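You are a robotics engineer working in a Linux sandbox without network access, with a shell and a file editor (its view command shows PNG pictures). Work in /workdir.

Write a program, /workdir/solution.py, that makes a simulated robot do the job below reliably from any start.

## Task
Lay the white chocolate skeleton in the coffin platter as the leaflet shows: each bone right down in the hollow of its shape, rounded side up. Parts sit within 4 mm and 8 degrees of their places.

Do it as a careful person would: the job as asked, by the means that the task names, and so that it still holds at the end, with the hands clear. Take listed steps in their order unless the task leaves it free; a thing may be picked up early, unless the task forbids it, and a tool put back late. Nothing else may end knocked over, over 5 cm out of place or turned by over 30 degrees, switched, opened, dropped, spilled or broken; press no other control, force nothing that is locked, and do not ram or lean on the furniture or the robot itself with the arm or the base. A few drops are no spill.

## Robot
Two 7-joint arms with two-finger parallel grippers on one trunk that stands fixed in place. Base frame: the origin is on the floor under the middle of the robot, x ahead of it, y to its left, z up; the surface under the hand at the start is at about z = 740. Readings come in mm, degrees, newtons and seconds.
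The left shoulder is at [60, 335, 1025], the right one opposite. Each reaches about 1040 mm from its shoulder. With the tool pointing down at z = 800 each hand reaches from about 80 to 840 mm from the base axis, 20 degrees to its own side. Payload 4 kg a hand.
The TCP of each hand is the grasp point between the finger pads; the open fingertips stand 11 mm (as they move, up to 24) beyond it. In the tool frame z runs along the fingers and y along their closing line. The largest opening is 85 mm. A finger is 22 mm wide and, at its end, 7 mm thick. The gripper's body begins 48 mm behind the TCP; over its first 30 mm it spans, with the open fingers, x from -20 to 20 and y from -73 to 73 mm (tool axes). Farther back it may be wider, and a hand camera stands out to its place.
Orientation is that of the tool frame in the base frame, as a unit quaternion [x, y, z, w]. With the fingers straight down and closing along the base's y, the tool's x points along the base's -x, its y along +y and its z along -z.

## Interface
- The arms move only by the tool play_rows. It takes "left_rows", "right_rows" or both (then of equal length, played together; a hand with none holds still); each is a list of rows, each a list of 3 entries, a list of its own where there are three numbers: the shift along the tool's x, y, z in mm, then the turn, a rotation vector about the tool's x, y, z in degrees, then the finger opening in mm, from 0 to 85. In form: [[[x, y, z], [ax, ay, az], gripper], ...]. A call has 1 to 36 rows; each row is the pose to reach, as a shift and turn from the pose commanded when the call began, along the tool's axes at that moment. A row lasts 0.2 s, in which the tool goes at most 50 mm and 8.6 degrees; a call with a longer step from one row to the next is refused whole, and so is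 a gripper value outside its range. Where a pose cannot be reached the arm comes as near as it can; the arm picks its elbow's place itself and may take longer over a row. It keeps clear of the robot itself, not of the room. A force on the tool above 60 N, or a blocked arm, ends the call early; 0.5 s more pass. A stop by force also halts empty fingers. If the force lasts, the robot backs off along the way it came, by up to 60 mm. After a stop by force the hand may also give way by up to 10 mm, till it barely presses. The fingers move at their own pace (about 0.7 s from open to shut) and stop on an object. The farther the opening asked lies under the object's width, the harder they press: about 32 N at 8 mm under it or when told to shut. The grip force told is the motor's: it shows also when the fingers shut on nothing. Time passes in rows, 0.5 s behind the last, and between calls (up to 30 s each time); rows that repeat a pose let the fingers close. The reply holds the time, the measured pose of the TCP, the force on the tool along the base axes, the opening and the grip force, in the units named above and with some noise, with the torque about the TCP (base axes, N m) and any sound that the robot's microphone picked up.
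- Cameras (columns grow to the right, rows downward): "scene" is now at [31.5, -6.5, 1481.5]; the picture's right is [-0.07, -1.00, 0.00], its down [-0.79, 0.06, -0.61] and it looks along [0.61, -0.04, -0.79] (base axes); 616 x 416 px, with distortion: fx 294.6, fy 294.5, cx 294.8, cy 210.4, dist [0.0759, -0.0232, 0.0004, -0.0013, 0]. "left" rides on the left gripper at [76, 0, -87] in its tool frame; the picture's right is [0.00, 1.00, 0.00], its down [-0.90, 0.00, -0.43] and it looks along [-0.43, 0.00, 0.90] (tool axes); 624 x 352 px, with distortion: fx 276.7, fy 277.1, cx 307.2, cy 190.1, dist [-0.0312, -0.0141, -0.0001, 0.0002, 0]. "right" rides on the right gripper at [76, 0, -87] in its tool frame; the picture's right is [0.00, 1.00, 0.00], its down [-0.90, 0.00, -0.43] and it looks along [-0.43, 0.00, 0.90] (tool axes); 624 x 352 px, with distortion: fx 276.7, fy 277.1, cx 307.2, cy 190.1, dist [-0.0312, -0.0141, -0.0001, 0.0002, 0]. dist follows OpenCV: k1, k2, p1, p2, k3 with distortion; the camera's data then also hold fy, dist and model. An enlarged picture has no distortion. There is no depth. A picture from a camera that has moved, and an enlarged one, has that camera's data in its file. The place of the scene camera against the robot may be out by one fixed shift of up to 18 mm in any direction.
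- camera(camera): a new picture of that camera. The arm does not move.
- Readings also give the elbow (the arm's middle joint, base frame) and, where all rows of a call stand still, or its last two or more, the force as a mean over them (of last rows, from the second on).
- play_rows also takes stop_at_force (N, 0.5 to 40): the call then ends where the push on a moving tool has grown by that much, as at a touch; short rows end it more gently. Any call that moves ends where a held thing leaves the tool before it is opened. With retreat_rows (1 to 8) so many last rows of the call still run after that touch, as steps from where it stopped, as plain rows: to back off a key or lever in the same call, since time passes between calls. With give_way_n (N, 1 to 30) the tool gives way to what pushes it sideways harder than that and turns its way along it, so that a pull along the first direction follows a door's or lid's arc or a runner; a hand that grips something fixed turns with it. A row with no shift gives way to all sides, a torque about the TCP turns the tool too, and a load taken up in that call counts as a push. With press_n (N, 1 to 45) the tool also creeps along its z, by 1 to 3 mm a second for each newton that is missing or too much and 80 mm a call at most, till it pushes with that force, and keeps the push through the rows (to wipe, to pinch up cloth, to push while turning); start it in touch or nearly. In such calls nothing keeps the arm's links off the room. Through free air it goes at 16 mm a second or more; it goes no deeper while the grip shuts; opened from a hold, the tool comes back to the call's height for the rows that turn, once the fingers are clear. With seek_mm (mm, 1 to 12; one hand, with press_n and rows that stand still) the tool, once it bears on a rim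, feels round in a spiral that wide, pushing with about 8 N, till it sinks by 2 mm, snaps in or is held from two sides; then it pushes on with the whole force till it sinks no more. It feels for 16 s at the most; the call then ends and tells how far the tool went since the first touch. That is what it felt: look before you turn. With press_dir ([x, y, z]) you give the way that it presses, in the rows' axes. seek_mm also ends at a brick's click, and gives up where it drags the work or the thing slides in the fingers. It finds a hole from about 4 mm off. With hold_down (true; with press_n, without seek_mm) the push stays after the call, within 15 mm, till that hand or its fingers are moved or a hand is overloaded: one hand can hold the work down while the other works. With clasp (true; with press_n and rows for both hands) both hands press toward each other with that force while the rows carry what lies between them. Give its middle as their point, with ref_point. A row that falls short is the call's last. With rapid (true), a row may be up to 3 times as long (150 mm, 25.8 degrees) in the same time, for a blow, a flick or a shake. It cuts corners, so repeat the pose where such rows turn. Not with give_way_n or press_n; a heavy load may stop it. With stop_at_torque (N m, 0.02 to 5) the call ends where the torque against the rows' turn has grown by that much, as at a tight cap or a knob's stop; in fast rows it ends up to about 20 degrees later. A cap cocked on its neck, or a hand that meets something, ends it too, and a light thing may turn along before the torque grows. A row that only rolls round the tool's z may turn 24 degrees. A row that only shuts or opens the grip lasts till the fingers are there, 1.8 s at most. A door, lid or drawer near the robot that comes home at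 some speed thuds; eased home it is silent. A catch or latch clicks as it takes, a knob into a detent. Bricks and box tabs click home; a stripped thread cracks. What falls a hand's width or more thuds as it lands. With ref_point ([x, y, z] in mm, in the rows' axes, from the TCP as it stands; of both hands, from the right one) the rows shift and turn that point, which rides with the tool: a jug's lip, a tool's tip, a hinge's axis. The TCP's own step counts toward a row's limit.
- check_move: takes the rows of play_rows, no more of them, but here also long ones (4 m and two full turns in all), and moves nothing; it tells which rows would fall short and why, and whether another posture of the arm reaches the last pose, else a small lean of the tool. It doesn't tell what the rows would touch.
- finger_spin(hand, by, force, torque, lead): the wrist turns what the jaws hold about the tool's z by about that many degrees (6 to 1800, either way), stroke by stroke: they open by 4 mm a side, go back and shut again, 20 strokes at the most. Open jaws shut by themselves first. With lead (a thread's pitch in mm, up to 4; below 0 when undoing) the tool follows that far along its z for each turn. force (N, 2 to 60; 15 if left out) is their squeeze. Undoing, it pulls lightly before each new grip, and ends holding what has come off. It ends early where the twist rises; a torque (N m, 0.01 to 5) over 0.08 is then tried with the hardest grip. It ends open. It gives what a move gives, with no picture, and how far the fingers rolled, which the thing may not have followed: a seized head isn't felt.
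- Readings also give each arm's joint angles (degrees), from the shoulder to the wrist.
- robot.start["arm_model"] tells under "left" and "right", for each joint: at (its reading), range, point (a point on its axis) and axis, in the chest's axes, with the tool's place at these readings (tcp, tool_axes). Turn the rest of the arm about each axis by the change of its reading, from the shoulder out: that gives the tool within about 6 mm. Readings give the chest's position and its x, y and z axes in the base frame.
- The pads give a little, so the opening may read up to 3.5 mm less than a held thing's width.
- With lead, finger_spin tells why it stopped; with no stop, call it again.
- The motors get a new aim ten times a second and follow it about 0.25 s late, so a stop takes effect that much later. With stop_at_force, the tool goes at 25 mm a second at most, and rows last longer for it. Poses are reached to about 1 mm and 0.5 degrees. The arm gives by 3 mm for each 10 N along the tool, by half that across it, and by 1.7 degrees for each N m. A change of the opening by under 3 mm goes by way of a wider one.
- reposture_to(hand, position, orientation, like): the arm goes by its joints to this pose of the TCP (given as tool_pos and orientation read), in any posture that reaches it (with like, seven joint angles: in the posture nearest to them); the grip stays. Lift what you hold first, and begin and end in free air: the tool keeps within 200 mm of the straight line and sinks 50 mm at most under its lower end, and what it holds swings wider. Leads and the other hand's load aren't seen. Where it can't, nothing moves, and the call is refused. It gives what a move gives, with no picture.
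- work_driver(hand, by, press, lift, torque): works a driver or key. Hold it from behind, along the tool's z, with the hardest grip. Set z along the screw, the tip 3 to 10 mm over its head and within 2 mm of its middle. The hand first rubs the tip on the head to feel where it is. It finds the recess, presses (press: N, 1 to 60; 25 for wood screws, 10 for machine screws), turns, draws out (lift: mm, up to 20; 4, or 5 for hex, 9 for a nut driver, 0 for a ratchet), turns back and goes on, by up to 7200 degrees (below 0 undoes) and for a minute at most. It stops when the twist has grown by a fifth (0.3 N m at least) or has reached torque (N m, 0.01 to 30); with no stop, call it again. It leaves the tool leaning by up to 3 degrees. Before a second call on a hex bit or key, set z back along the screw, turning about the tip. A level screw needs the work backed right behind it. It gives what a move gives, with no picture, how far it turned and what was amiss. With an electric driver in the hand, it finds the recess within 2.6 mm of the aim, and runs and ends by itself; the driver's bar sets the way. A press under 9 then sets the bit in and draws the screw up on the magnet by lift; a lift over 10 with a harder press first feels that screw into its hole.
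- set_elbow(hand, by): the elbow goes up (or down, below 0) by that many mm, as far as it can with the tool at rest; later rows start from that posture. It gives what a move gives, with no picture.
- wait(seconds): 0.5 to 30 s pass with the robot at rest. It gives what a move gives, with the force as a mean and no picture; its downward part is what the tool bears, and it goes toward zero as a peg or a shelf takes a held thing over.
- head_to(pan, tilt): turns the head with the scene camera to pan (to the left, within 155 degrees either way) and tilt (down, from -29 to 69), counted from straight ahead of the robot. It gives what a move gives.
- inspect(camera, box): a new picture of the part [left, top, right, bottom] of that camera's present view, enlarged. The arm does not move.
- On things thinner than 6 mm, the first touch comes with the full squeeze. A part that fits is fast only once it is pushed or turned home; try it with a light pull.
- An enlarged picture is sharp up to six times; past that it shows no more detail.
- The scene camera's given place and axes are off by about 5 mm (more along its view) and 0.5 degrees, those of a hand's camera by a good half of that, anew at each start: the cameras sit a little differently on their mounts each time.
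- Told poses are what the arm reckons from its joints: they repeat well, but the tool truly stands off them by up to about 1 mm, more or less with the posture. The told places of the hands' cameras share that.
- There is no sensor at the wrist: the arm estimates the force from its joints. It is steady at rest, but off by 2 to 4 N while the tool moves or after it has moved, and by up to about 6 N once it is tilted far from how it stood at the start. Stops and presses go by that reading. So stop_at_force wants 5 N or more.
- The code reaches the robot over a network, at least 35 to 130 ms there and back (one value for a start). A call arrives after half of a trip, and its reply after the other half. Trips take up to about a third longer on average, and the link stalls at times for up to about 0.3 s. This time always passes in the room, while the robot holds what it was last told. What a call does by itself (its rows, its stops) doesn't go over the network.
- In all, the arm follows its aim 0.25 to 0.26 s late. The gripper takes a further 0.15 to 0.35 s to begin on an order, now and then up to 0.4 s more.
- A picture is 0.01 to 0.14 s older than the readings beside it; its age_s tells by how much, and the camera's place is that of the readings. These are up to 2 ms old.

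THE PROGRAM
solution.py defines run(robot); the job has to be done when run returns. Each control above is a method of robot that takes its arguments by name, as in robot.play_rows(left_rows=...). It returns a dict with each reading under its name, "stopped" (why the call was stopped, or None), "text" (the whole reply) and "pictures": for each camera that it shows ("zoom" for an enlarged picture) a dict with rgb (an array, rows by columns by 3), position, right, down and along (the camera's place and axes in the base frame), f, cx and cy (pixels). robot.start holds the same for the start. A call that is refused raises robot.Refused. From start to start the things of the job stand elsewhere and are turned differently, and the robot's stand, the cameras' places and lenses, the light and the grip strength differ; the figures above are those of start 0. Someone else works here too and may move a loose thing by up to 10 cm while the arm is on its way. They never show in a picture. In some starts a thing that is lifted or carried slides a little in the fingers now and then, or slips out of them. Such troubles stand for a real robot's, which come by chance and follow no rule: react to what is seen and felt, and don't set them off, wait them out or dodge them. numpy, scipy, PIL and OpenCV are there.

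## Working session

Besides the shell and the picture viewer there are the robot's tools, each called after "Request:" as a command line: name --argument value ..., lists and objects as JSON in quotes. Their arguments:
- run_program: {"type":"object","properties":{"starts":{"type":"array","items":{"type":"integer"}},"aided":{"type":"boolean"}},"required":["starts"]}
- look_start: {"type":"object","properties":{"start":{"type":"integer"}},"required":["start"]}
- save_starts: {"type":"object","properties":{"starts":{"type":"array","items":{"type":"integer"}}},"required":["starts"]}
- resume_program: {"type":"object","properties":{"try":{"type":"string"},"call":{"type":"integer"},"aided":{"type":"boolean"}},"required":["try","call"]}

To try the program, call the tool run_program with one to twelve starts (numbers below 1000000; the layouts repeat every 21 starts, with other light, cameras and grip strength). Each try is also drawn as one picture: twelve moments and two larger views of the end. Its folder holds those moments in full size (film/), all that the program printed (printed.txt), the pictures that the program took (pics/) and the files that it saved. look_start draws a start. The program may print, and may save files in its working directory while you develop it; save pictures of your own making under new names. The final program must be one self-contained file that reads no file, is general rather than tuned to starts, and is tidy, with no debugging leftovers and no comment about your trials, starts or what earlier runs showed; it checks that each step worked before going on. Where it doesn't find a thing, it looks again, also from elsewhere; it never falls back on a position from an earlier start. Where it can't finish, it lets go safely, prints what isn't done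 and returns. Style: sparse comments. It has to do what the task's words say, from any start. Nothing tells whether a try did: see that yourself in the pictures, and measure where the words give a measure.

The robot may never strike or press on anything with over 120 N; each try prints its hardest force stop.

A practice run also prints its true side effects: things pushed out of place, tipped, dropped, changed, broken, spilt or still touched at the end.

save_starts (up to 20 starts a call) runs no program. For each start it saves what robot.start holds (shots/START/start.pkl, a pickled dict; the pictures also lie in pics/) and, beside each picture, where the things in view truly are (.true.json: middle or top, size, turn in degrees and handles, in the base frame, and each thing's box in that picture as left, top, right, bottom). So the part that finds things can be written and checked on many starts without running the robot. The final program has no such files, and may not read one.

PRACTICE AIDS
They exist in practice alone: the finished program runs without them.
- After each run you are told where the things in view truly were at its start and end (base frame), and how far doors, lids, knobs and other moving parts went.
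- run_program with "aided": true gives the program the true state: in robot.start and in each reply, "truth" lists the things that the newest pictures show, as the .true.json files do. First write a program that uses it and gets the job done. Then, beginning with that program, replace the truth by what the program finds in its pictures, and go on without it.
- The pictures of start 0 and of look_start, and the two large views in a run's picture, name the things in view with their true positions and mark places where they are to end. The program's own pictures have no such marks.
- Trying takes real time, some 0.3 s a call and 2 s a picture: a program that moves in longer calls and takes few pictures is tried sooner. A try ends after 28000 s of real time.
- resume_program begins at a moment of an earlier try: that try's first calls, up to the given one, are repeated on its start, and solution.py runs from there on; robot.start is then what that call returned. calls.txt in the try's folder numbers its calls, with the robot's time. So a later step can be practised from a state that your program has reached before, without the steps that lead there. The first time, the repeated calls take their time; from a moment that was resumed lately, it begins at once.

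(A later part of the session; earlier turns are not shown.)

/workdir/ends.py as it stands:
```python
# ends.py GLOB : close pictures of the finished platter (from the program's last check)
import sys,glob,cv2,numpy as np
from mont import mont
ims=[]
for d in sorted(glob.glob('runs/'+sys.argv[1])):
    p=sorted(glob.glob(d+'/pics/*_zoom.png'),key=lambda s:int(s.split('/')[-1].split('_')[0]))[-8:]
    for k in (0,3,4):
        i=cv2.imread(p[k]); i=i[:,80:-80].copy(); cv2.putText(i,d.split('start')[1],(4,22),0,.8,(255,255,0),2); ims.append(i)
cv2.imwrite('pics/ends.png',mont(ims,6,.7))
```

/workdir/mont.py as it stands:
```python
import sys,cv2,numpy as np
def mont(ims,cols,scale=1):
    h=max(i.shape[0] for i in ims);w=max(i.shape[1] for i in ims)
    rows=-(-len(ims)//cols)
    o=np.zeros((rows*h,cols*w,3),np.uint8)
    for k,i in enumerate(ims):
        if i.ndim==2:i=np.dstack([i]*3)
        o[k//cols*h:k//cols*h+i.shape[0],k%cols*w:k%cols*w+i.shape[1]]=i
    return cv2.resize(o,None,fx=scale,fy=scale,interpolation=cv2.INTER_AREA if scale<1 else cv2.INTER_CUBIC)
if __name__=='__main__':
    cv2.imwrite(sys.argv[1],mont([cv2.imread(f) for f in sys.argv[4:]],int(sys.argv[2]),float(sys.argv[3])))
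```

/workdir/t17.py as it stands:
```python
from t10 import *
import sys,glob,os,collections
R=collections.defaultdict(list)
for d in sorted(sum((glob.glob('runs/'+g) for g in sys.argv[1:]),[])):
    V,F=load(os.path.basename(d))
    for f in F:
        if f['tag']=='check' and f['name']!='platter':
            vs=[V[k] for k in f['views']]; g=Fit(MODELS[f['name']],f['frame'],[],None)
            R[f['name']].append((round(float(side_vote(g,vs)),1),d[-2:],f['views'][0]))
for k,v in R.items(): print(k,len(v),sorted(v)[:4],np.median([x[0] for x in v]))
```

Request:
run_program --starts '[52,53,54,55,56,57,58,59,60,61,62]' --aided false

```text
start 52: the program ran to its end; ended at 755 s after 610 calls; force stops 0; side effects: none; picture: runs/016_start52/film.png
truly, at the start (base frame, mm): coffin platter middle [650.0, 56.0, 759.0], turned -90.0 degrees; chocolate skull middle [464.0, -150.0, 754.0], turned -160.0 degrees; chocolate rib cage middle [761.0, 385.0, 760.0], turned -142.0 degrees; chocolate spine middle [449.0, -55.0, 748.0], turned 76.0 degrees; chocolate pelvis middle [588.0, 384.0, 760.0], turned -166.0 degrees; chocolate upper arm bone middle [519.0, 266.0, 760.0], turned 64.0 degrees; chocolate upper arm bone middle [845.0, -238.0, 748.0], turned 170.0 degrees; chocolate forearm middle [743.0, -343.0, 756.0], turned 146.0 degrees; chocolate forearm middle [596.0, 482.0, 748.0], turned 27.0 degrees; chocolate thigh bone middle [718.0, -190.0, 760.0], turned 88.0 degrees; chocolate thigh bone middle [611.0, 275.0, 760.0], turned -24.0 degrees; chocolate shin bone middle [797.0, 308.0, 760.0], turned 100.0 degrees; chocolate shin bone middle [566.0, -222.0, 760.0], turned -91.0 degrees; chocolate foot middle [510.0, 53.0, 760.0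], turned -137.0 degrees; chocolate foot middle [448.0, -224.0, 748.0], turned -79.0 degrees; bone board middle [650.0, 58.0, 746.0], turned -90.0 degrees
truly, at the end (base frame, mm): coffin platter middle [650.0, 56.0, 759.0], turned -90.0 degrees; chocolate skull middle [650.0, 198.0, 768.0], turned -90.0 degrees; chocolate rib cage middle [650.0, 143.0, 768.0], turned -90.0 degrees; chocolate spine middle [650.0, 96.0, 768.0], turned -90.0 degrees; chocolate pelvis middle [650.0, 59.0, 768.0], turned -90.0 degrees; chocolate upper arm bone middle [703.0, 141.0, 768.0], turned -90.0 degrees; chocolate upper arm bone middle [597.0, 140.0, 768.0], turned -90.0 degrees; chocolate forearm middle [595.0, 78.0, 768.0], turned -90.0 degrees; chocolate forearm middle [704.0, 78.0, 768.0], turned -90.0 degrees; chocolate thigh bone middle [631.0, 5.0, 768.0], turned -90.0 degrees; chocolate thigh bone middle [669.0, 4.0, 768.0], turned -90.0 degrees; chocolate shin bone middle [631.0, -60.0, 768.0], turned -91.0 degrees; chocolate shin bone middle [669.0, -60.0, 768.0], turned 90.0 degrees; chocolate foot middle [627.0, -103.0, 768.0], turned -180.0 degrees; chocolate foot middle [673.0, -102.0, 768.0], turned 2.0 degrees
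The skeleton is laid in the platter.

start 53: the program ran to its end; ended at 763 s after 597 calls; force stops 0; side effects: none; picture: runs/016_start53/film.png
truly, at the start (base frame, mm): coffin platter middle [650.0, -44.0, 759.0], turned -90.0 degrees; chocolate skull middle [665.0, -403.0, 760.0], turned 136.0 degrees; chocolate rib cage middle [474.0, 237.0, 757.0], turned 47.0 degrees; chocolate spine middle [805.0, -135.0, 760.0], turned 55.0 degrees; chocolate pelvis middle [709.0, 380.0, 748.0], turned -103.0 degrees; chocolate upper arm bone middle [450.0, 124.0, 748.0], turned -89.0 degrees; chocolate upper arm bone middle [771.0, -443.0, 756.0], turned -103.0 degrees; chocolate forearm middle [487.0, -206.0, 760.0], turned -150.0 degrees; chocolate forearm middle [526.0, 90.0, 760.0], turned -80.0 degrees; chocolate thigh bone middle [793.0, -336.0, 760.0], turned -45.0 degrees; chocolate thigh bone middle [644.0, 192.0, 760.0], turned 64.0 degrees; chocolate shin bone middle [743.0, 222.0, 760.0], turned 38.0 degrees; chocolate shin bone middle [591.0, -414.0, 760.0], turned -15.0 degrees; chocolate foot middle [577.0, 326.0, 760.0], turned 59.0 degrees; chocolate foot middle [443.0, -292.0, 748.0], turned -174.0 degrees; bone board middle [650.0, -42.0, 746.0], turned -90.0 degrees
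truly, at the end (base frame, mm): coffin platter middle [650.0, -44.0, 759.0], turned -90.0 degrees; chocolate skull middle [651.0, 98.0, 768.0], turned -90.0 degrees; chocolate rib cage middle [651.0, 42.0, 768.0], turned -90.0 degrees; chocolate spine middle [650.0, -5.0, 768.0], turned 90.0 degrees; chocolate pelvis middle [649.0, -42.0, 768.0], turned -90.0 degrees; chocolate upper arm bone middle [597.0, 40.0, 768.0], turned -90.0 degrees; chocolate upper arm bone middle [702.0, 41.0, 768.0], turned 90.0 degrees; chocolate forearm middle [595.0, -23.0, 768.0], turned -90.0 degrees; chocolate forearm middle [705.0, -23.0, 768.0], turned -90.0 degrees; chocolate thigh bone middle [669.0, -95.0, 768.0], turned 90.0 degrees; chocolate thigh bone middle [631.0, -95.0, 768.0], turned -90.0 degrees; chocolate shin bone middle [631.0, -161.0, 768.0], turned -90.0 degrees; chocolate shin bone middle [670.0, -160.0, 768.0], turned 90.0 degrees; chocolate foot middle [627.0, -203.0, 768.0], turned -180.0 degrees; chocolate foot middle [672.0, -203.0, 768.0], turned 1.0 degrees
The skeleton is laid in the platter.

start 54: the program ran to its end; ended at 729 s after 582 calls; force stops 0; side effects: none; picture: runs/016_start54/film.png
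truly, at the start (base frame, mm): coffin platter middle [650.0, -44.0, 759.0], turned -90.0 degrees; chocolate skull middle [633.0, -405.0, 760.0], turned 162.0 degrees; chocolate rib cage middle [490.0, 71.0, 760.0], turned -82.0 degrees; chocolate spine middle [517.0, -366.0, 760.0], turned -163.0 degrees; chocolate pelvis middle [696.0, 290.0, 760.0], turned -109.0 degrees; chocolate upper arm bone middle [561.0, 181.0, 760.0], turned -102.0 degrees; chocolate upper arm bone middle [800.0, -386.0, 760.0], turned 13.0 degrees; chocolate forearm middle [452.0, -197.0, 749.0], turned -71.0 degrees; chocolate forearm middle [786.0, 62.0, 760.0], turned 55.0 degrees; chocolate thigh bone middle [785.0, -288.0, 760.0], turned 126.0 degrees; chocolate thigh bone middle [614.0, 190.0, 760.0], turned -99.0 degrees; chocolate shin bone middle [776.0, 372.0, 754.0], turned 70.0 degrees; chocolate shin bone middle [529.0, -406.0, 760.0], turned -12.0 degrees; chocolate foot middle [551.0, 289.0, 760.0], turned -128.0 degrees; chocolate foot middle [569.0, -335.0, 760.0], turned -69.0 degrees; bone board middle [650.0, -42.0, 746.0], turned -90.0 degrees
truly, at the end (base frame, mm): coffin platter middle [650.0, -44.0, 759.0], turned -90.0 degrees; chocolate skull middle [650.0, 98.0, 768.0], turned -90.0 degrees; chocolate rib cage middle [650.0, 42.0, 768.0], turned -90.0 degrees; chocolate spine middle [650.0, -4.0, 768.0], turned 90.0 degrees; chocolate pelvis middle [650.0, -41.0, 768.0], turned -90.0 degrees; chocolate upper arm bone middle [703.0, 40.0, 768.0], turned 90.0 degrees; chocolate upper arm bone middle [596.0, 39.0, 768.0], turned 90.0 degrees; chocolate forearm middle [596.0, -23.0, 768.0], turned -90.0 degrees; chocolate forearm middle [705.0, -22.0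, 768.0], turned -89.0 degrees; chocolate thigh bone middle [669.0, -95.0, 768.0], turned 90.0 degrees; chocolate thigh bone middle [631.0, -95.0, 768.0], turned -90.0 degrees; chocolate shin bone middle [632.0, -161.0, 768.0], turned -90.0 degrees; chocolate shin bone middle [668.0, -160.0, 768.0], turned 90.0 degrees; chocolate foot middle [628.0, -203.0, 768.0], turned -180.0 degrees; chocolate foot middle [672.0, -203.0, 768.0], turned 2.0 degrees
Looking again: the pelvis has moved
The skeleton is laid in the platter.

start 55: the program ran to its end; ended at 1040 s after 795 calls; force stops 0; side effects: none; picture: runs/016_start55/film.png
truly, at the start (base frame, mm): coffin platter middle [700.0, -94.0, 759.0], turned -90.0 degrees; chocolate skull middle [562.0, -265.0, 760.0], turned 11.0 degrees; chocolate rib cage middle [836.0, -2.0, 760.0], turned 95.0 degrees; chocolate spine middle [709.0, -499.0, 747.0], turned 138.0 degrees; chocolate pelvis middle [633.0, 290.0, 760.0], turned -176.0 degrees; chocolate upper arm bone middle [502.0, 139.0, 748.0], turned -83.0 degrees; chocolate upper arm bone middle [873.0, -381.0, 757.0], turned 39.0 degrees; chocolate forearm middle [496.0, -112.0, 748.0], turned 111.0 degrees; chocolate forearm middle [537.0, 207.0, 760.0], turned 54.0 degrees; chocolate thigh bone middle [783.0, -331.0, 760.0], turned 38.0 degrees; chocolate thigh bone middle [664.0, 140.0, 760.0], turned -99.0 degrees; chocolate shin bone middle [788.0, 320.0, 748.0], turned 36.0 degrees; chocolate shin bone middle [646.0, -363.0, 760.0], turned -165.0 degrees; chocolate foot middle [749.0, 159.0, 760.0], turned 98.0 degrees; chocolate foot middle [850.0, -319.0, 760.0], turned 172.0 degrees; bone board middle [700.0, -92.0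, 746.0], turned -90.0 degrees
truly, at the end (base frame, mm): coffin platter middle [700.0, -94.0, 759.0], turned -90.0 degrees; chocolate skull middle [700.0, 47.0, 768.0], turned -90.0 degrees; chocolate rib cage middle [700.0, -8.0, 768.0], turned -90.0 degrees; chocolate spine middle [700.0, -54.0, 768.0], turned 90.0 degrees; chocolate pelvis middle [700.0, -92.0, 768.0], turned -90.0 degrees; chocolate upper arm bone middle [647.0, -10.0, 768.0], turned -90.0 degrees; chocolate upper arm bone middle [754.0, -10.0, 768.0], turned 90.0 degrees; chocolate forearm middle [645.0, -72.0, 768.0], turned -90.0 degrees; chocolate forearm middle [755.0, -72.0, 768.0], turned -90.0 degrees; chocolate thigh bone middle [681.0, -145.0, 768.0], turned 90.0 degrees; chocolate thigh bone middle [719.0, -145.0, 768.0], turned -90.0 degrees; chocolate shin bone middle [680.0, -210.0, 768.0], turned -91.0 degrees; chocolate shin bone middle [719.0, -210.0, 768.0], turned 89.0 degrees; chocolate foot middle [677.0, -253.0, 768.0], turned 180.0 degrees; chocolate foot middle [722.0, -253.0, 768.0], turned 0.0 degrees
Looking again: the rib cage has moved
The skeleton is laid in the platter.

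start 56: the program ran to its end; ended at 750 s after 585 calls; force stops 0; side effects: none; picture: runs/016_start56/film.png
truly, at the start (base frame, mm): coffin platter middle [650.0, -44.0, 759.0], turned -90.0 degrees; chocolate skull middle [448.0, -308.0, 748.0], turned -119.0 degrees; chocolate rib cage middle [449.0, 225.0, 748.0], turned 77.0 degrees; chocolate spine middle [652.0, -310.0, 760.0], turned -87.0 degrees; chocolate pelvis middle [805.0, 297.0, 760.0], turned 16.0 degrees; chocolate upper arm bone middle [520.0, 123.0, 760.0], turned -128.0 degrees; chocolate upper arm bone middle [716.0, -405.0, 760.0], turned -22.0 degrees; chocolate forearm middle [501.0, -78.0, 760.0], turned 13.0 degrees; chocolate forearm middle [458.0, 96.0, 748.0], turned -83.0 degrees; chocolate thigh bone middle [841.0, -300.0, 748.0], turned -64.0 degrees; chocolate thigh bone middle [587.0, 198.0, 760.0], turned 108.0 degrees; chocolate shin bone middle [731.0, 373.0, 749.0], turned -26.0 degrees; chocolate shin bone middle [542.0, -367.0, 760.0], turned -55.0 degrees; chocolate foot middle [514.0, 24.0, 760.0], turned 49.0 degrees; chocolate foot middle [696.0, -318.0, 760.0], turned -175.0 degrees; bone board middle [650.0, -42.0, 746.0], turned -90.0 degrees
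truly, at the end (base frame, mm): coffin platter middle [650.0, -44.0, 759.0], turned -90.0 degrees; chocolate skull middle [650.0, 99.0, 768.0], turned -90.0 degrees; chocolate rib cage middle [650.0, 42.0, 768.0], turned -90.0 degrees; chocolate spine middle [650.0, -4.0, 768.0], turned 90.0 degrees; chocolate pelvis middle [650.0, -42.0, 768.0], turned -89.0 degrees; chocolate upper arm bone middle [703.0, 41.0, 768.0], turned -89.0 degrees; chocolate upper arm bone middle [596.0, 40.0, 768.0], turned -90.0 degrees; chocolate forearm middle [705.0, -22.0, 768.0], turned -90.0 degrees; chocolate forearm middle [595.0, -23.0, 768.0], turned -90.0 degrees; chocolate thigh bone middle [669.0, -95.0, 768.0], turned -91.0 degrees; chocolate thigh bone middle [632.0, -95.0, 768.0], turned 90.0 degrees; chocolate shin bone middle [631.0, -160.0, 768.0], turned 90.0 degrees; chocolate shin bone middle [668.0, -160.0, 768.0], turned 90.0 degrees; chocolate foot middle [673.0, -203.0, 768.0], turned 1.0 degrees; chocolate foot middle [628.0, -203.0, 768.0], turned 180.0 degrees
The skeleton is laid in the platter.

start 57: the program ran to its end; ended at 856 s after 656 calls; force stops 0; side effects: none; picture: runs/016_start57/film.png
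truly, at the start (base frame, mm): coffin platter middle [700.0, 56.0, 759.0], turned -90.0 degrees; chocolate skull middle [697.0, -309.0, 760.0], turned -38.0 degrees; chocolate rib cage middle [864.0, 374.0, 760.0], turned 131.0 degrees; chocolate spine middle [550.0, -64.0, 760.0], turned -48.0 degrees; chocolate pelvis middle [693.0, 475.0, 748.0], turned -100.0 degrees; chocolate upper arm bone middle [527.0, 270.0, 757.0], turned -160.0 degrees; chocolate upper arm bone middle [864.0, -287.0, 760.0], turned 103.0 degrees; chocolate forearm middle [511.0, -240.0, 749.0], turned -94.0 degrees; chocolate forearm middle [588.0, 372.0, 760.0], turned 20.0 degrees; chocolate thigh bone middle [796.0, -248.0, 760.0], turned -148.0 degrees; chocolate thigh bone middle [664.0, 290.0, 760.0], turned -99.0 degrees; chocolate shin bone middle [727.0, 414.0, 760.0], turned 96.0 degrees; chocolate shin bone middle [620.0, -267.0, 760.0], turned -69.0 degrees; chocolate foot middle [520.0, 358.0, 748.0], turned 56.0 degrees; chocolate foot middle [577.0, -353.0, 748.0], turned -135.0 degrees; bone board middle [700.0, 58.0, 746.0], turned -90.0 degrees
truly, at the end (base frame, mm): coffin platter middle [700.0, 56.0, 759.0], turned -90.0 degrees; chocolate skull middle [700.0, 199.0, 768.0], turned -90.0 degrees; chocolate rib cage middle [699.0, 142.0, 768.0], turned -89.0 degrees; chocolate spine middle [700.0, 97.0, 768.0], turned 90.0 degrees; chocolate pelvis middle [700.0, 58.0, 768.0], turned -90.0 degrees; chocolate upper arm bone middle [753.0, 140.0, 768.0], turned -90.0 degrees; chocolate upper arm bone middle [647.0, 140.0, 768.0], turned 90.0 degrees; chocolate forearm middle [755.0, 79.0, 768.0], turned -90.0 degrees; chocolate forearm middle [645.0, 78.0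, 768.0], turned -90.0 degrees; chocolate thigh bone middle [719.0, 4.0, 768.0], turned -90.0 degrees; chocolate thigh bone middle [681.0, 5.0, 768.0], turned -90.0 degrees; chocolate shin bone middle [719.0, -61.0, 768.0], turned 90.0 degrees; chocolate shin bone middle [682.0, -60.0, 768.0], turned 90.0 degrees; chocolate foot middle [676.0, -103.0, 768.0], turned 180.0 degrees; chocolate foot middle [722.0, -103.0, 768.0], turned 1.0 degrees
Looking again: stopped in row 9 (right hand): the held thing left the tool; the commanded pose is now the measured one
The skeleton is laid in the platter.

start 58: the program ran to its end; ended at 678 s after 545 calls; force stops 0; side effects: none; picture: runs/016_start58/film.png
truly, at the start (base frame, mm): coffin platter middle [650.0, -44.0, 759.0], turned -90.0 degrees; chocolate skull middle [606.0, -360.0, 760.0], turned 139.0 degrees; chocolate rib cage middle [472.0, 78.0, 756.0], turned 47.0 degrees; chocolate spine middle [517.0, -358.0, 760.0], turned -152.0 degrees; chocolate pelvis middle [551.0, 326.0, 760.0], turned 28.0 degrees; chocolate upper arm bone middle [471.0, 159.0, 748.0], turned 99.0 degrees; chocolate upper arm bone middle [668.0, -452.0, 748.0], turned -45.0 degrees; chocolate forearm middle [514.0, -125.0, 760.0], turned 66.0 degrees; chocolate forearm middle [627.0, 345.0, 760.0], turned 169.0 degrees; chocolate thigh bone middle [785.0, -388.0, 760.0], turned 169.0 degrees; chocolate thigh bone middle [614.0, 190.0, 760.0], turned -99.0 degrees; chocolate shin bone middle [704.0, 229.0, 760.0], turned 11.0 degrees; chocolate shin bone middle [505.0, -421.0, 760.0], turned 169.0 degrees; chocolate foot middle [773.0, 113.0, 760.0], turned -24.0 degrees; chocolate foot middle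 [697.0, -354.0, 760.0], turned -75.0 degrees; bone board middle [650.0, -42.0, 746.0], turned -90.0 degrees
truly, at the end (base frame, mm): coffin platter middle [650.0, -44.0, 759.0], turned -90.0 degrees; chocolate skull middle [651.0, 99.0, 768.0], turned -90.0 degrees; chocolate rib cage middle [650.0, 42.0, 768.0], turned -90.0 degrees; chocolate spine middle [650.0, -3.0, 768.0], turned -90.0 degrees; chocolate pelvis middle [650.0, -42.0, 768.0], turned -90.0 degrees; chocolate upper arm bone middle [597.0, 40.0, 768.0], turned 90.0 degrees; chocolate upper arm bone middle [703.0, 41.0, 768.0], turned 90.0 degrees; chocolate forearm middle [595.0, -22.0, 768.0], turned -90.0 degrees; chocolate forearm middle [705.0, -21.0, 768.0], turned -90.0 degrees; chocolate thigh bone middle [669.0, -95.0, 768.0], turned -90.0 degrees; chocolate thigh bone middle [631.0, -95.0, 768.0], turned 90.0 degrees; chocolate shin bone middle [631.0, -160.0, 768.0], turned -91.0 degrees; chocolate shin bone middle [669.0, -159.0, 768.0], turned 90.0 degrees; chocolate foot middle [627.0, -203.0, 768.0], turned -180.0 degrees; chocolate foot middle [672.0, -203.0, 768.0], turned 1.0 degrees
Looking again: stopped in row 14 (right hand): the held thing left the tool; the commanded pose is now the measured one
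The skeleton is laid in the platter.

start 59: the program ran to its end; ended at 871 s after 652 calls; force stops 0; side effects: none; picture: runs/016_start59/film.png
truly, at the start (base frame, mm): coffin platter middle [603.0, -100.0, 759.0], turned -14.0 degrees; chocolate skull middle [609.0, -446.0, 760.0], turned 93.0 degrees; chocolate rib cage middle [611.0, 167.0, 760.0], turned -82.0 degrees; chocolate spine middle [832.0, -497.0, 747.0], turned -99.0 degrees; chocolate pelvis middle [805.0, 263.0, 755.0], turned 35.0 degrees; chocolate upper arm bone middle [526.0, 85.0, 760.0], turned -14.0 degrees; chocolate upper arm bone middle [680.0, -525.0, 760.0], turned 173.0 degrees; chocolate forearm middle [580.0, -289.0, 760.0], turned 23.0 degrees; chocolate forearm middle [512.0, 199.0, 760.0], turned 108.0 degrees; chocolate thigh bone middle [783.0, -412.0, 760.0], turned 105.0 degrees; chocolate thigh bone middle [612.0, 60.0, 760.0], turned 174.0 degrees; chocolate shin bone middle [851.0, 126.0, 748.0], turned 50.0 degrees; chocolate shin bone middle [476.0, -507.0, 757.0], turned 40.0 degrees; chocolate foot middle [687.0, 274.0, 748.0], turned 4.0 degrees; chocolate foot middle [486.0, -435.0, 760.0], turned -58.0 degrees; bone board middle [650.0, -142.0, 746.0], turned -90.0 degrees
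truly, at the end (base frame, mm): coffin platter middle [603.0, -100.0, 759.0], turned -14.0 degrees; chocolate skull middle [464.0, -65.0, 768.0], turned -14.0 degrees; chocolate rib cage middle [519.0, -80.0, 768.0], turned -14.0 degrees; chocolate spine middle [565.0, -91.0, 768.0], turned 166.0 degrees; chocolate pelvis middle [601.0, -100.0, 768.0], turned -14.0 degrees; chocolate upper arm bone middle [534.0, -28.0, 768.0], turned 166.0 degrees; chocolate upper arm bone middle [508.0, -131.0, 768.0], turned 166.0 degrees; chocolate forearm middle [568.0, -148.0, 768.0], turned -14.0 degrees; chocolate forearm middle [594.0, -42.0, 768.0], turned -14.0 degrees; chocolate thigh bone middle [647.0, -131.0, 768.0], turned 166.0 degrees; chocolate thigh bone middle [657.0, -94.0, 768.0], turned -14.0 degrees; chocolate shin bone middle [711.0, -147.0, 768.0], turned -14.0 degrees; chocolate shin bone middle [719.0, -110.0, 768.0], turned 166.0 degrees; chocolate foot middle [751.0, -162.0, 768.0], turned -105.0 degrees; chocolate foot middle [763.0, -118.0, 768.0], turned 76.0 degrees
The skeleton is laid in the platter.

start 60: the program ran to its end; ended at 844 s after 671 calls; force stops 0; side effects: none; picture: runs/016_start60/film.png
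truly, at the start (base frame, mm): coffin platter middle [614.0, -151.0, 759.0], turned -173.0 degrees; chocolate skull middle [491.0, -371.0, 760.0], turned -22.0 degrees; chocolate rib cage middle [486.0, 55.0, 760.0], turned -106.0 degrees; chocolate spine middle [731.0, -499.0, 760.0], turned 55.0 degrees; chocolate pelvis middle [616.0, 195.0, 760.0], turned 138.0 degrees; chocolate upper arm bone middle [506.0, -8.0, 760.0], turned -23.0 degrees; chocolate upper arm bone middle [786.0, -540.0, 756.0], turned 137.0 degrees; chocolate forearm middle [603.0, -323.0, 760.0], turned 2.0 degrees; chocolate forearm middle [535.0, 216.0, 760.0], turned 179.0 degrees; chocolate thigh bone middle [834.0, -433.0, 755.0], turned -139.0 degrees; chocolate thigh bone middle [657.0, 89.0, 760.0], turned -164.0 degrees; chocolate shin bone middle [726.0, 168.0, 760.0], turned 149.0 degrees; chocolate shin bone middle [585.0, -548.0, 748.0], turned -12.0 degrees; chocolate foot middle [799.0, 201.0, 760.0], turned 106.0 degrees; chocolate foot middle [658.0, -573.0, 748.0], turned 157.0 degrees; bone board middle [650.0, -142.0, 746.0], turned -90.0 degrees
truly, at the end (base frame, mm): coffin platter middle [614.0, -151.0, 759.0], turned -173.0 degrees; chocolate skull middle [756.0, -134.0, 768.0], turned -172.0 degrees; chocolate rib cage middle [700.0, -141.0, 768.0], turned -173.0 degrees; chocolate spine middle [653.0, -147.0, 768.0], turned 7.0 degrees; chocolate pelvis middle [615.0, -151.0, 768.0], turned -173.0 degrees; chocolate upper arm bone middle [704.0, -193.0, 768.0], turned 7.0 degrees; chocolate upper arm bone middle [691.0, -88.0, 768.0], turned -173.0 degrees; chocolate forearm middle [643.0, -202.0, 768.0], turned -174.0 degrees; chocolate forearm middle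 [630.0, -94.0, 768.0], turned -173.0 degrees; chocolate thigh bone middle [566.0, -175.0, 768.0], turned -173.0 degrees; chocolate thigh bone middle [561.0, -138.0, 768.0], turned -173.0 degrees; chocolate shin bone middle [496.0, -146.0, 768.0], turned -173.0 degrees; chocolate shin bone middle [501.0, -184.0, 768.0], turned -173.0 degrees; chocolate foot middle [453.0, -148.0, 768.0], turned 97.0 degrees; chocolate foot middle [458.0, -192.0, 768.0], turned -83.0 degrees
Looking again: the shin bone has moved
The skeleton is laid in the platter.

start 61: the program ran to its end; ended at 922 s after 727 calls; force stops 0; side effects: none; picture: runs/016_start61/film.png
truly, at the start (base frame, mm): coffin platter middle [650.0, -44.0, 759.0], turned -90.0 degrees; chocolate skull middle [735.0, -451.0, 754.0], turned -13.0 degrees; chocolate rib cage middle [542.0, 202.0, 760.0], turned 17.0 degrees; chocolate spine middle [476.0, -375.0, 755.0], turned -2.0 degrees; chocolate pelvis middle [526.0, 348.0, 760.0], turned 139.0 degrees; chocolate upper arm bone middle [451.0, 136.0, 748.0], turned 110.0 degrees; chocolate upper arm bone middle [836.0, -350.0, 748.0], turned -50.0 degrees; chocolate forearm middle [586.0, -344.0, 760.0], turned 11.0 degrees; chocolate forearm middle [460.0, 196.0, 755.0], turned 24.0 degrees; chocolate thigh bone middle [776.0, -283.0, 760.0], turned 160.0 degrees; chocolate thigh bone middle [614.0, 190.0, 760.0], turned -99.0 degrees; chocolate shin bone middle [745.0, 283.0, 760.0], turned 169.0 degrees; chocolate shin bone middle [575.0, -414.0, 760.0], turned 154.0 degrees; chocolate foot middle [473.0, 42.0, 748.0], turned -98.0 degrees; chocolate foot middle [654.0, -457.0, 748.0], turned 76.0 degrees; bone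 board middle [650.0, -42.0, 746.0], turned -90.0 degrees
truly, at the end (base frame, mm): coffin platter middle [650.0, -44.0, 759.0], turned -90.0 degrees; chocolate skull middle [649.0, 99.0, 768.0], turned -90.0 degrees; chocolate rib cage middle [651.0, 42.0, 768.0], turned -90.0 degrees; chocolate spine middle [651.0, -4.0, 768.0], turned -90.0 degrees; chocolate pelvis middle [651.0, -42.0, 768.0], turned -90.0 degrees; chocolate upper arm bone middle [597.0, 41.0, 768.0], turned 90.0 degrees; chocolate upper arm bone middle [703.0, 40.0, 768.0], turned 90.0 degrees; chocolate forearm middle [595.0, -21.0, 768.0], turned -89.0 degrees; chocolate forearm middle [705.0, -21.0, 768.0], turned -90.0 degrees; chocolate thigh bone middle [669.0, -95.0, 768.0], turned -90.0 degrees; chocolate thigh bone middle [631.0, -95.0, 768.0], turned -90.0 degrees; chocolate shin bone middle [631.0, -160.0, 768.0], turned 90.0 degrees; chocolate shin bone middle [669.0, -160.0, 768.0], turned -90.0 degrees; chocolate foot middle [673.0, -204.0, 768.0], turned 1.0 degrees; chocolate foot middle [627.0, -203.0, 768.0], turned 180.0 degrees
Looking again: the forearm has moved
The skeleton is laid in the platter.

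start 62: the program ran to its end; ended at 724 s after 578 calls; force stops 0; side effects: none; picture: runs/016_start62/film.png
truly, at the start (base frame, mm): coffin platter middle [650.0, -44.0, 759.0], turned -90.0 degrees; chocolate skull middle [519.0, -122.0, 760.0], turned -70.0 degrees; chocolate rib cage middle [530.0, 374.0, 754.0], turned -20.0 degrees; chocolate spine middle [775.0, -441.0, 755.0], turned -72.0 degrees; chocolate pelvis middle [785.0, 195.0, 760.0], turned -50.0 degrees; chocolate upper arm bone middle [451.0, 211.0, 748.0], turned 121.0 degrees; chocolate upper arm bone middle [703.0, -444.0, 755.0], turned -82.0 degrees; chocolate forearm middle [451.0, -170.0, 748.0], turned -119.0 degrees; chocolate forearm middle [467.0, -8.0, 748.0], turned -109.0 degrees; chocolate thigh bone middle [759.0, -311.0, 760.0], turned -160.0 degrees; chocolate thigh bone middle [614.0, 190.0, 760.0], turned -99.0 degrees; chocolate shin bone middle [715.0, 249.0, 760.0], turned 100.0 degrees; chocolate shin bone middle [501.0, -369.0, 760.0], turned -139.0 degrees; chocolate foot middle [469.0, 100.0, 748.0], turned -132.0 degrees; chocolate foot middle [504.0, -191.0, 760.0], turned -177.0 degrees; bone board middle [650.0, -42.0, 746.0], turned -90.0 degrees
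truly, at the end (base frame, mm): coffin platter middle [650.0, -44.0, 759.0], turned -90.0 degrees; chocolate skull middle [649.0, 99.0, 768.0], turned -90.0 degrees; chocolate rib cage middle [650.0, 42.0, 768.0], turned -90.0 degrees; chocolate spine middle [651.0, -4.0, 768.0], turned 90.0 degrees; chocolate pelvis middle [651.0, -42.0, 768.0], turned -90.0 degrees; chocolate upper arm bone middle [703.0, 40.0, 768.0], turned -90.0 degrees; chocolate upper arm bone middle [598.0, 40.0, 768.0], turned 90.0 degrees; chocolate forearm middle [595.0, -23.0, 768.0], turned -90.0 degrees; chocolate forearm middle [705.0, -22.0, 768.0], turned -90.0 degrees; chocolate thigh bone middle [669.0, -95.0, 768.0], turned -90.0 degrees; chocolate thigh bone middle [631.0, -95.0, 768.0], turned -90.0 degrees; chocolate shin bone middle [632.0, -161.0, 768.0], turned 90.0 degrees; chocolate shin bone middle [669.0, -160.0, 768.0], turned 90.0 degrees; chocolate foot middle [628.0, -203.0, 768.0], turned -180.0 degrees; chocolate foot middle [672.0, -202.0, 768.0], turned 1.0 degrees
Looking again: the forearm is not where it was
The skeleton is laid in the platter.
```

```bash
cd /workdir; python3 odd.py '016*' | grep -v -E "FIT (slid|recognise|pregrasp)|REFUSED check|unwind|has moved|TROUBLE stopped" | cut -c1-165; python3 t17.py '016*' | cut -c1-60; python3 ends.py '016*'; grep -h " plan " runs/016_start55/dbg.txt | awk '{print $2,$4,$5,$6,$NF}' | tr '\n' ';'
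```

```text
== runs/016_start52
== runs/016_start53
154 c75 FIT held [31] rib cage [646.8 42.6 789.7] yaw -90.3 tilt 3.5 score 290/313 share 0.94 step [1.88 0.37 0.23 0.04 3.47 0.23]
361 c200 FIT held [59] upper arm bone [377.7 3.4 772.1] yaw 120.3 tilt 99.5 score 53/137 share 0.69 step [-0.03 0.5 -0.01 -0. 0.52 0.05]
391 c214 FIT examine [61, 62, 60] upper arm bone [379.5 5.3 748.9] yaw -60.0 tilt 90.1 score 328/366 share 0.95 vote 1.37
438 c229 FIT held [66] upper arm bone [378.2 3.1 771.8] yaw 0.1 tilt 9.9 score 28/87 share 0.6 step [0.6 0.26 0. 0. 0.05 -0.12]
444 c232 FIT held [67] upper arm bone [378.1 3.1 771.8] yaw -0.2 tilt 9.8 score -30/90 share 0.42 step [0.29 -0.33 0. -0. 0.12 0.04]
453 c238 FIT held [69] upper arm bone [378.8 3.5 771.9] yaw 0.0 tilt 9.9 score -19/85 share 0.46 step [0.2 -0.36 0.01 0.01 0.13 -0.24]
459 c241 FIT held [70] upper arm bone [377.9 3.3 772.6] yaw 0.2 tilt 10.0 score 40/79 share 0.71 step [-0.01 0.01 0.01 -0. 0.05 0.09]
465 c244 FIT held [71] upper arm bone [378.4 3.7 772.8] yaw -0.1 tilt 9.8 score -30/90 share 0.43 step [0.21 -0.47 0.01 -0. 0.11 0.05]
625 c335 left play 7 [594.31 -15.33 790.66] [-0.01 -0.27 3.84 -0.51 0. -0.13] ...stopped in row 7 (left hand): the force on the tool changed by as much as was asked;
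== runs/016_start54
== runs/016_start55
721 c368 FIT examine [106, 105, 107] upper arm bone [427.5 14.4 748.4] yaw -150.5 tilt 90.0 score 308/320 share 0.95 vote 1.56
837 c432 FIT examine [120, 121, 119] upper arm bone [872.2 -380.9 756.6] yaw -141.2 tilt 30.7 score 311/310 share 0.96 2nd 127 vote 0.97
869 c442 FIT held [123] upper arm bone [430.5 13.8 774.4] yaw 120.2 tilt 10.8 score -7/31 share 0.55 step [0.26 0.09 -0.01 0.01 0.87 -0.16]
874 c445 FIT held [124] upper arm bone [430.4 13.4 776. ] yaw 120.4 tilt 16.3 score 3/35 share 0.6 step [0.73 -0.06 0. -0.04 -0.16 -0.21]
878 c448 FIT held [125] upper arm bone [430.3 13.3 776.5] yaw 120.5 tilt 16.6 score -0/33 share 0.52 step [0.05 0.02 0. 0.01 -0.08 -0.17]
== runs/016_start56
569 c283 left play 7 [597.1 -17.5 790.91] [-0.6 1. 5.59 -0.11 -0.01 -0.07] ...stopped in row 6 (left hand): the force on the tool changed by as much as was asked; th
579 c289 left play 7 [596.86 -17.13 790.94] [1.04 -0.67 6.86 -0.3 0.13 0.18] ...stopped in row 6 (left hand): the force on the tool changed by as much as was asked; 
760 c390 right play 7 [668.64 -99.5 792. ] [0.16 -0.3 5.7 -0.12 -0.09 ...stopped in row 7 (right hand): the force on the tool changed by as much as was asked; the 
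== runs/016_start57
505 c270 right play 15 [430.06 12.87 795.03] [37.14 -117.87 41.37 -1.06 0.36 0.23] ...stopped in row 9 (right hand): the held thing left the tool; the commanded pose
983 c509 FIT held [145] shin bone [717.5 -57. 791.1] yaw -90.1 tilt 3.6 score 96/98 share 0.96 step [1.84 -0.07 0.01 -0. 0.26 0.09]
== runs/016_start58
171 c101 right play 23 [649.71 100.62 812.33] [-18.71 -189.52 8.17 -2.54 1.59 -53.79] ...stopped in row 14 (right hand): the held thing left the tool; the commanded 
== runs/016_start59
== runs/016_start60
410 c224 FIT examine [66, 65, 67] upper arm bone [786.9 -540.1 756.6] yaw 136.7 tilt 31.3 score 328/310 share 1.0 2nd 137 vote 0.25
436 c233 FIT examine [69, 68, 70] upper arm bone [787. -540.2 756.6] yaw -43.3 tilt 30.7 score 342/321 share 0.99 2nd 225 vote 0.71
== runs/016_start61
538 c281 FIT examine [81, 80, 79] upper arm bone [835.6 -349.3 748.5] yaw -50.0 tilt 90.0 score 246/311 share 0.89 vote 0.0
608 c311 FIT held [90] upper arm bone [379.9 -26.7 771.2] yaw -20.2 tilt 90.2 score -32/94 share 0.39 step [0.47 -0.12 -0.01 -0. -0.01 0.32]
1130 c610 FIT held [166] foot [378.9 3.4 772.9] yaw -0.4 tilt 9.8 score 32/91 share 0.69 step [-0.55 -0.28 -0. -0.04 -0.19 0.58]
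== runs/016_start62
499 c281 TROUBLE the forearm is not where it was
rib cage 22 [(3.9, '60', 32), (5.4, '53', 144), (5.7, '54', 
skull 22 [(4.3, '55', 56), (4.8, '61', 186), (5.3, '52', 153
pelvis 22 [(3.7, '59', 160), (5.3, '59', 42), (5.6, '56', 44
spine 22 [(4.5, '55', 201), (4.8, '62', 54), (4.9, '52', 54)
upper arm bone 44 [(2.1, '57', 60), (2.7, '54', 160), (3.1, 
forearm 44 [(3.5, '61', 130), (3.9, '55', 145), (4.0, '55', 
thigh bone 44 [(2.9, '62', 111), (3.1, '54', 122), (4.1, '56
shin bone 66 [(5.1, '56', 153), (5.4, '55', 204), (5.5, '61'
foot 44 [(1.0, '59', 164), (1.8, '54', 157), (1.9, '55', 205
c63 rib cage right False;c89 rib cage left False;c102 rib cage left True;c112 rib cage left True;c144 skull right width True;c175 pelvis left width True;c243 spine right width False;c258 spine right width False;c271 spine left width False;c290 spine left width False;c304 spine right width True;c316 spine right width True;c336 upper arm bone False;c345 upper arm bone False;c358 upper arm bone False;c374 upper arm bone False;c387 upper arm bone True;c399 upper arm bone True;c432 upper arm bone False;c452 upper arm bone True;c462 upper arm bone True;c482 forearm right width True;c491 forearm right width True;c520 forearm right width True;c540 thigh bone right True;c549 thigh bone right True;c578 thigh bone right True;c607 shin bone right True;c639 shin bone left False;c652 shin bone right True;c663 shin bone right True;c692 foot right width True;c721 foot right width False;c734 foot right width True;c744 foot right width True;
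```

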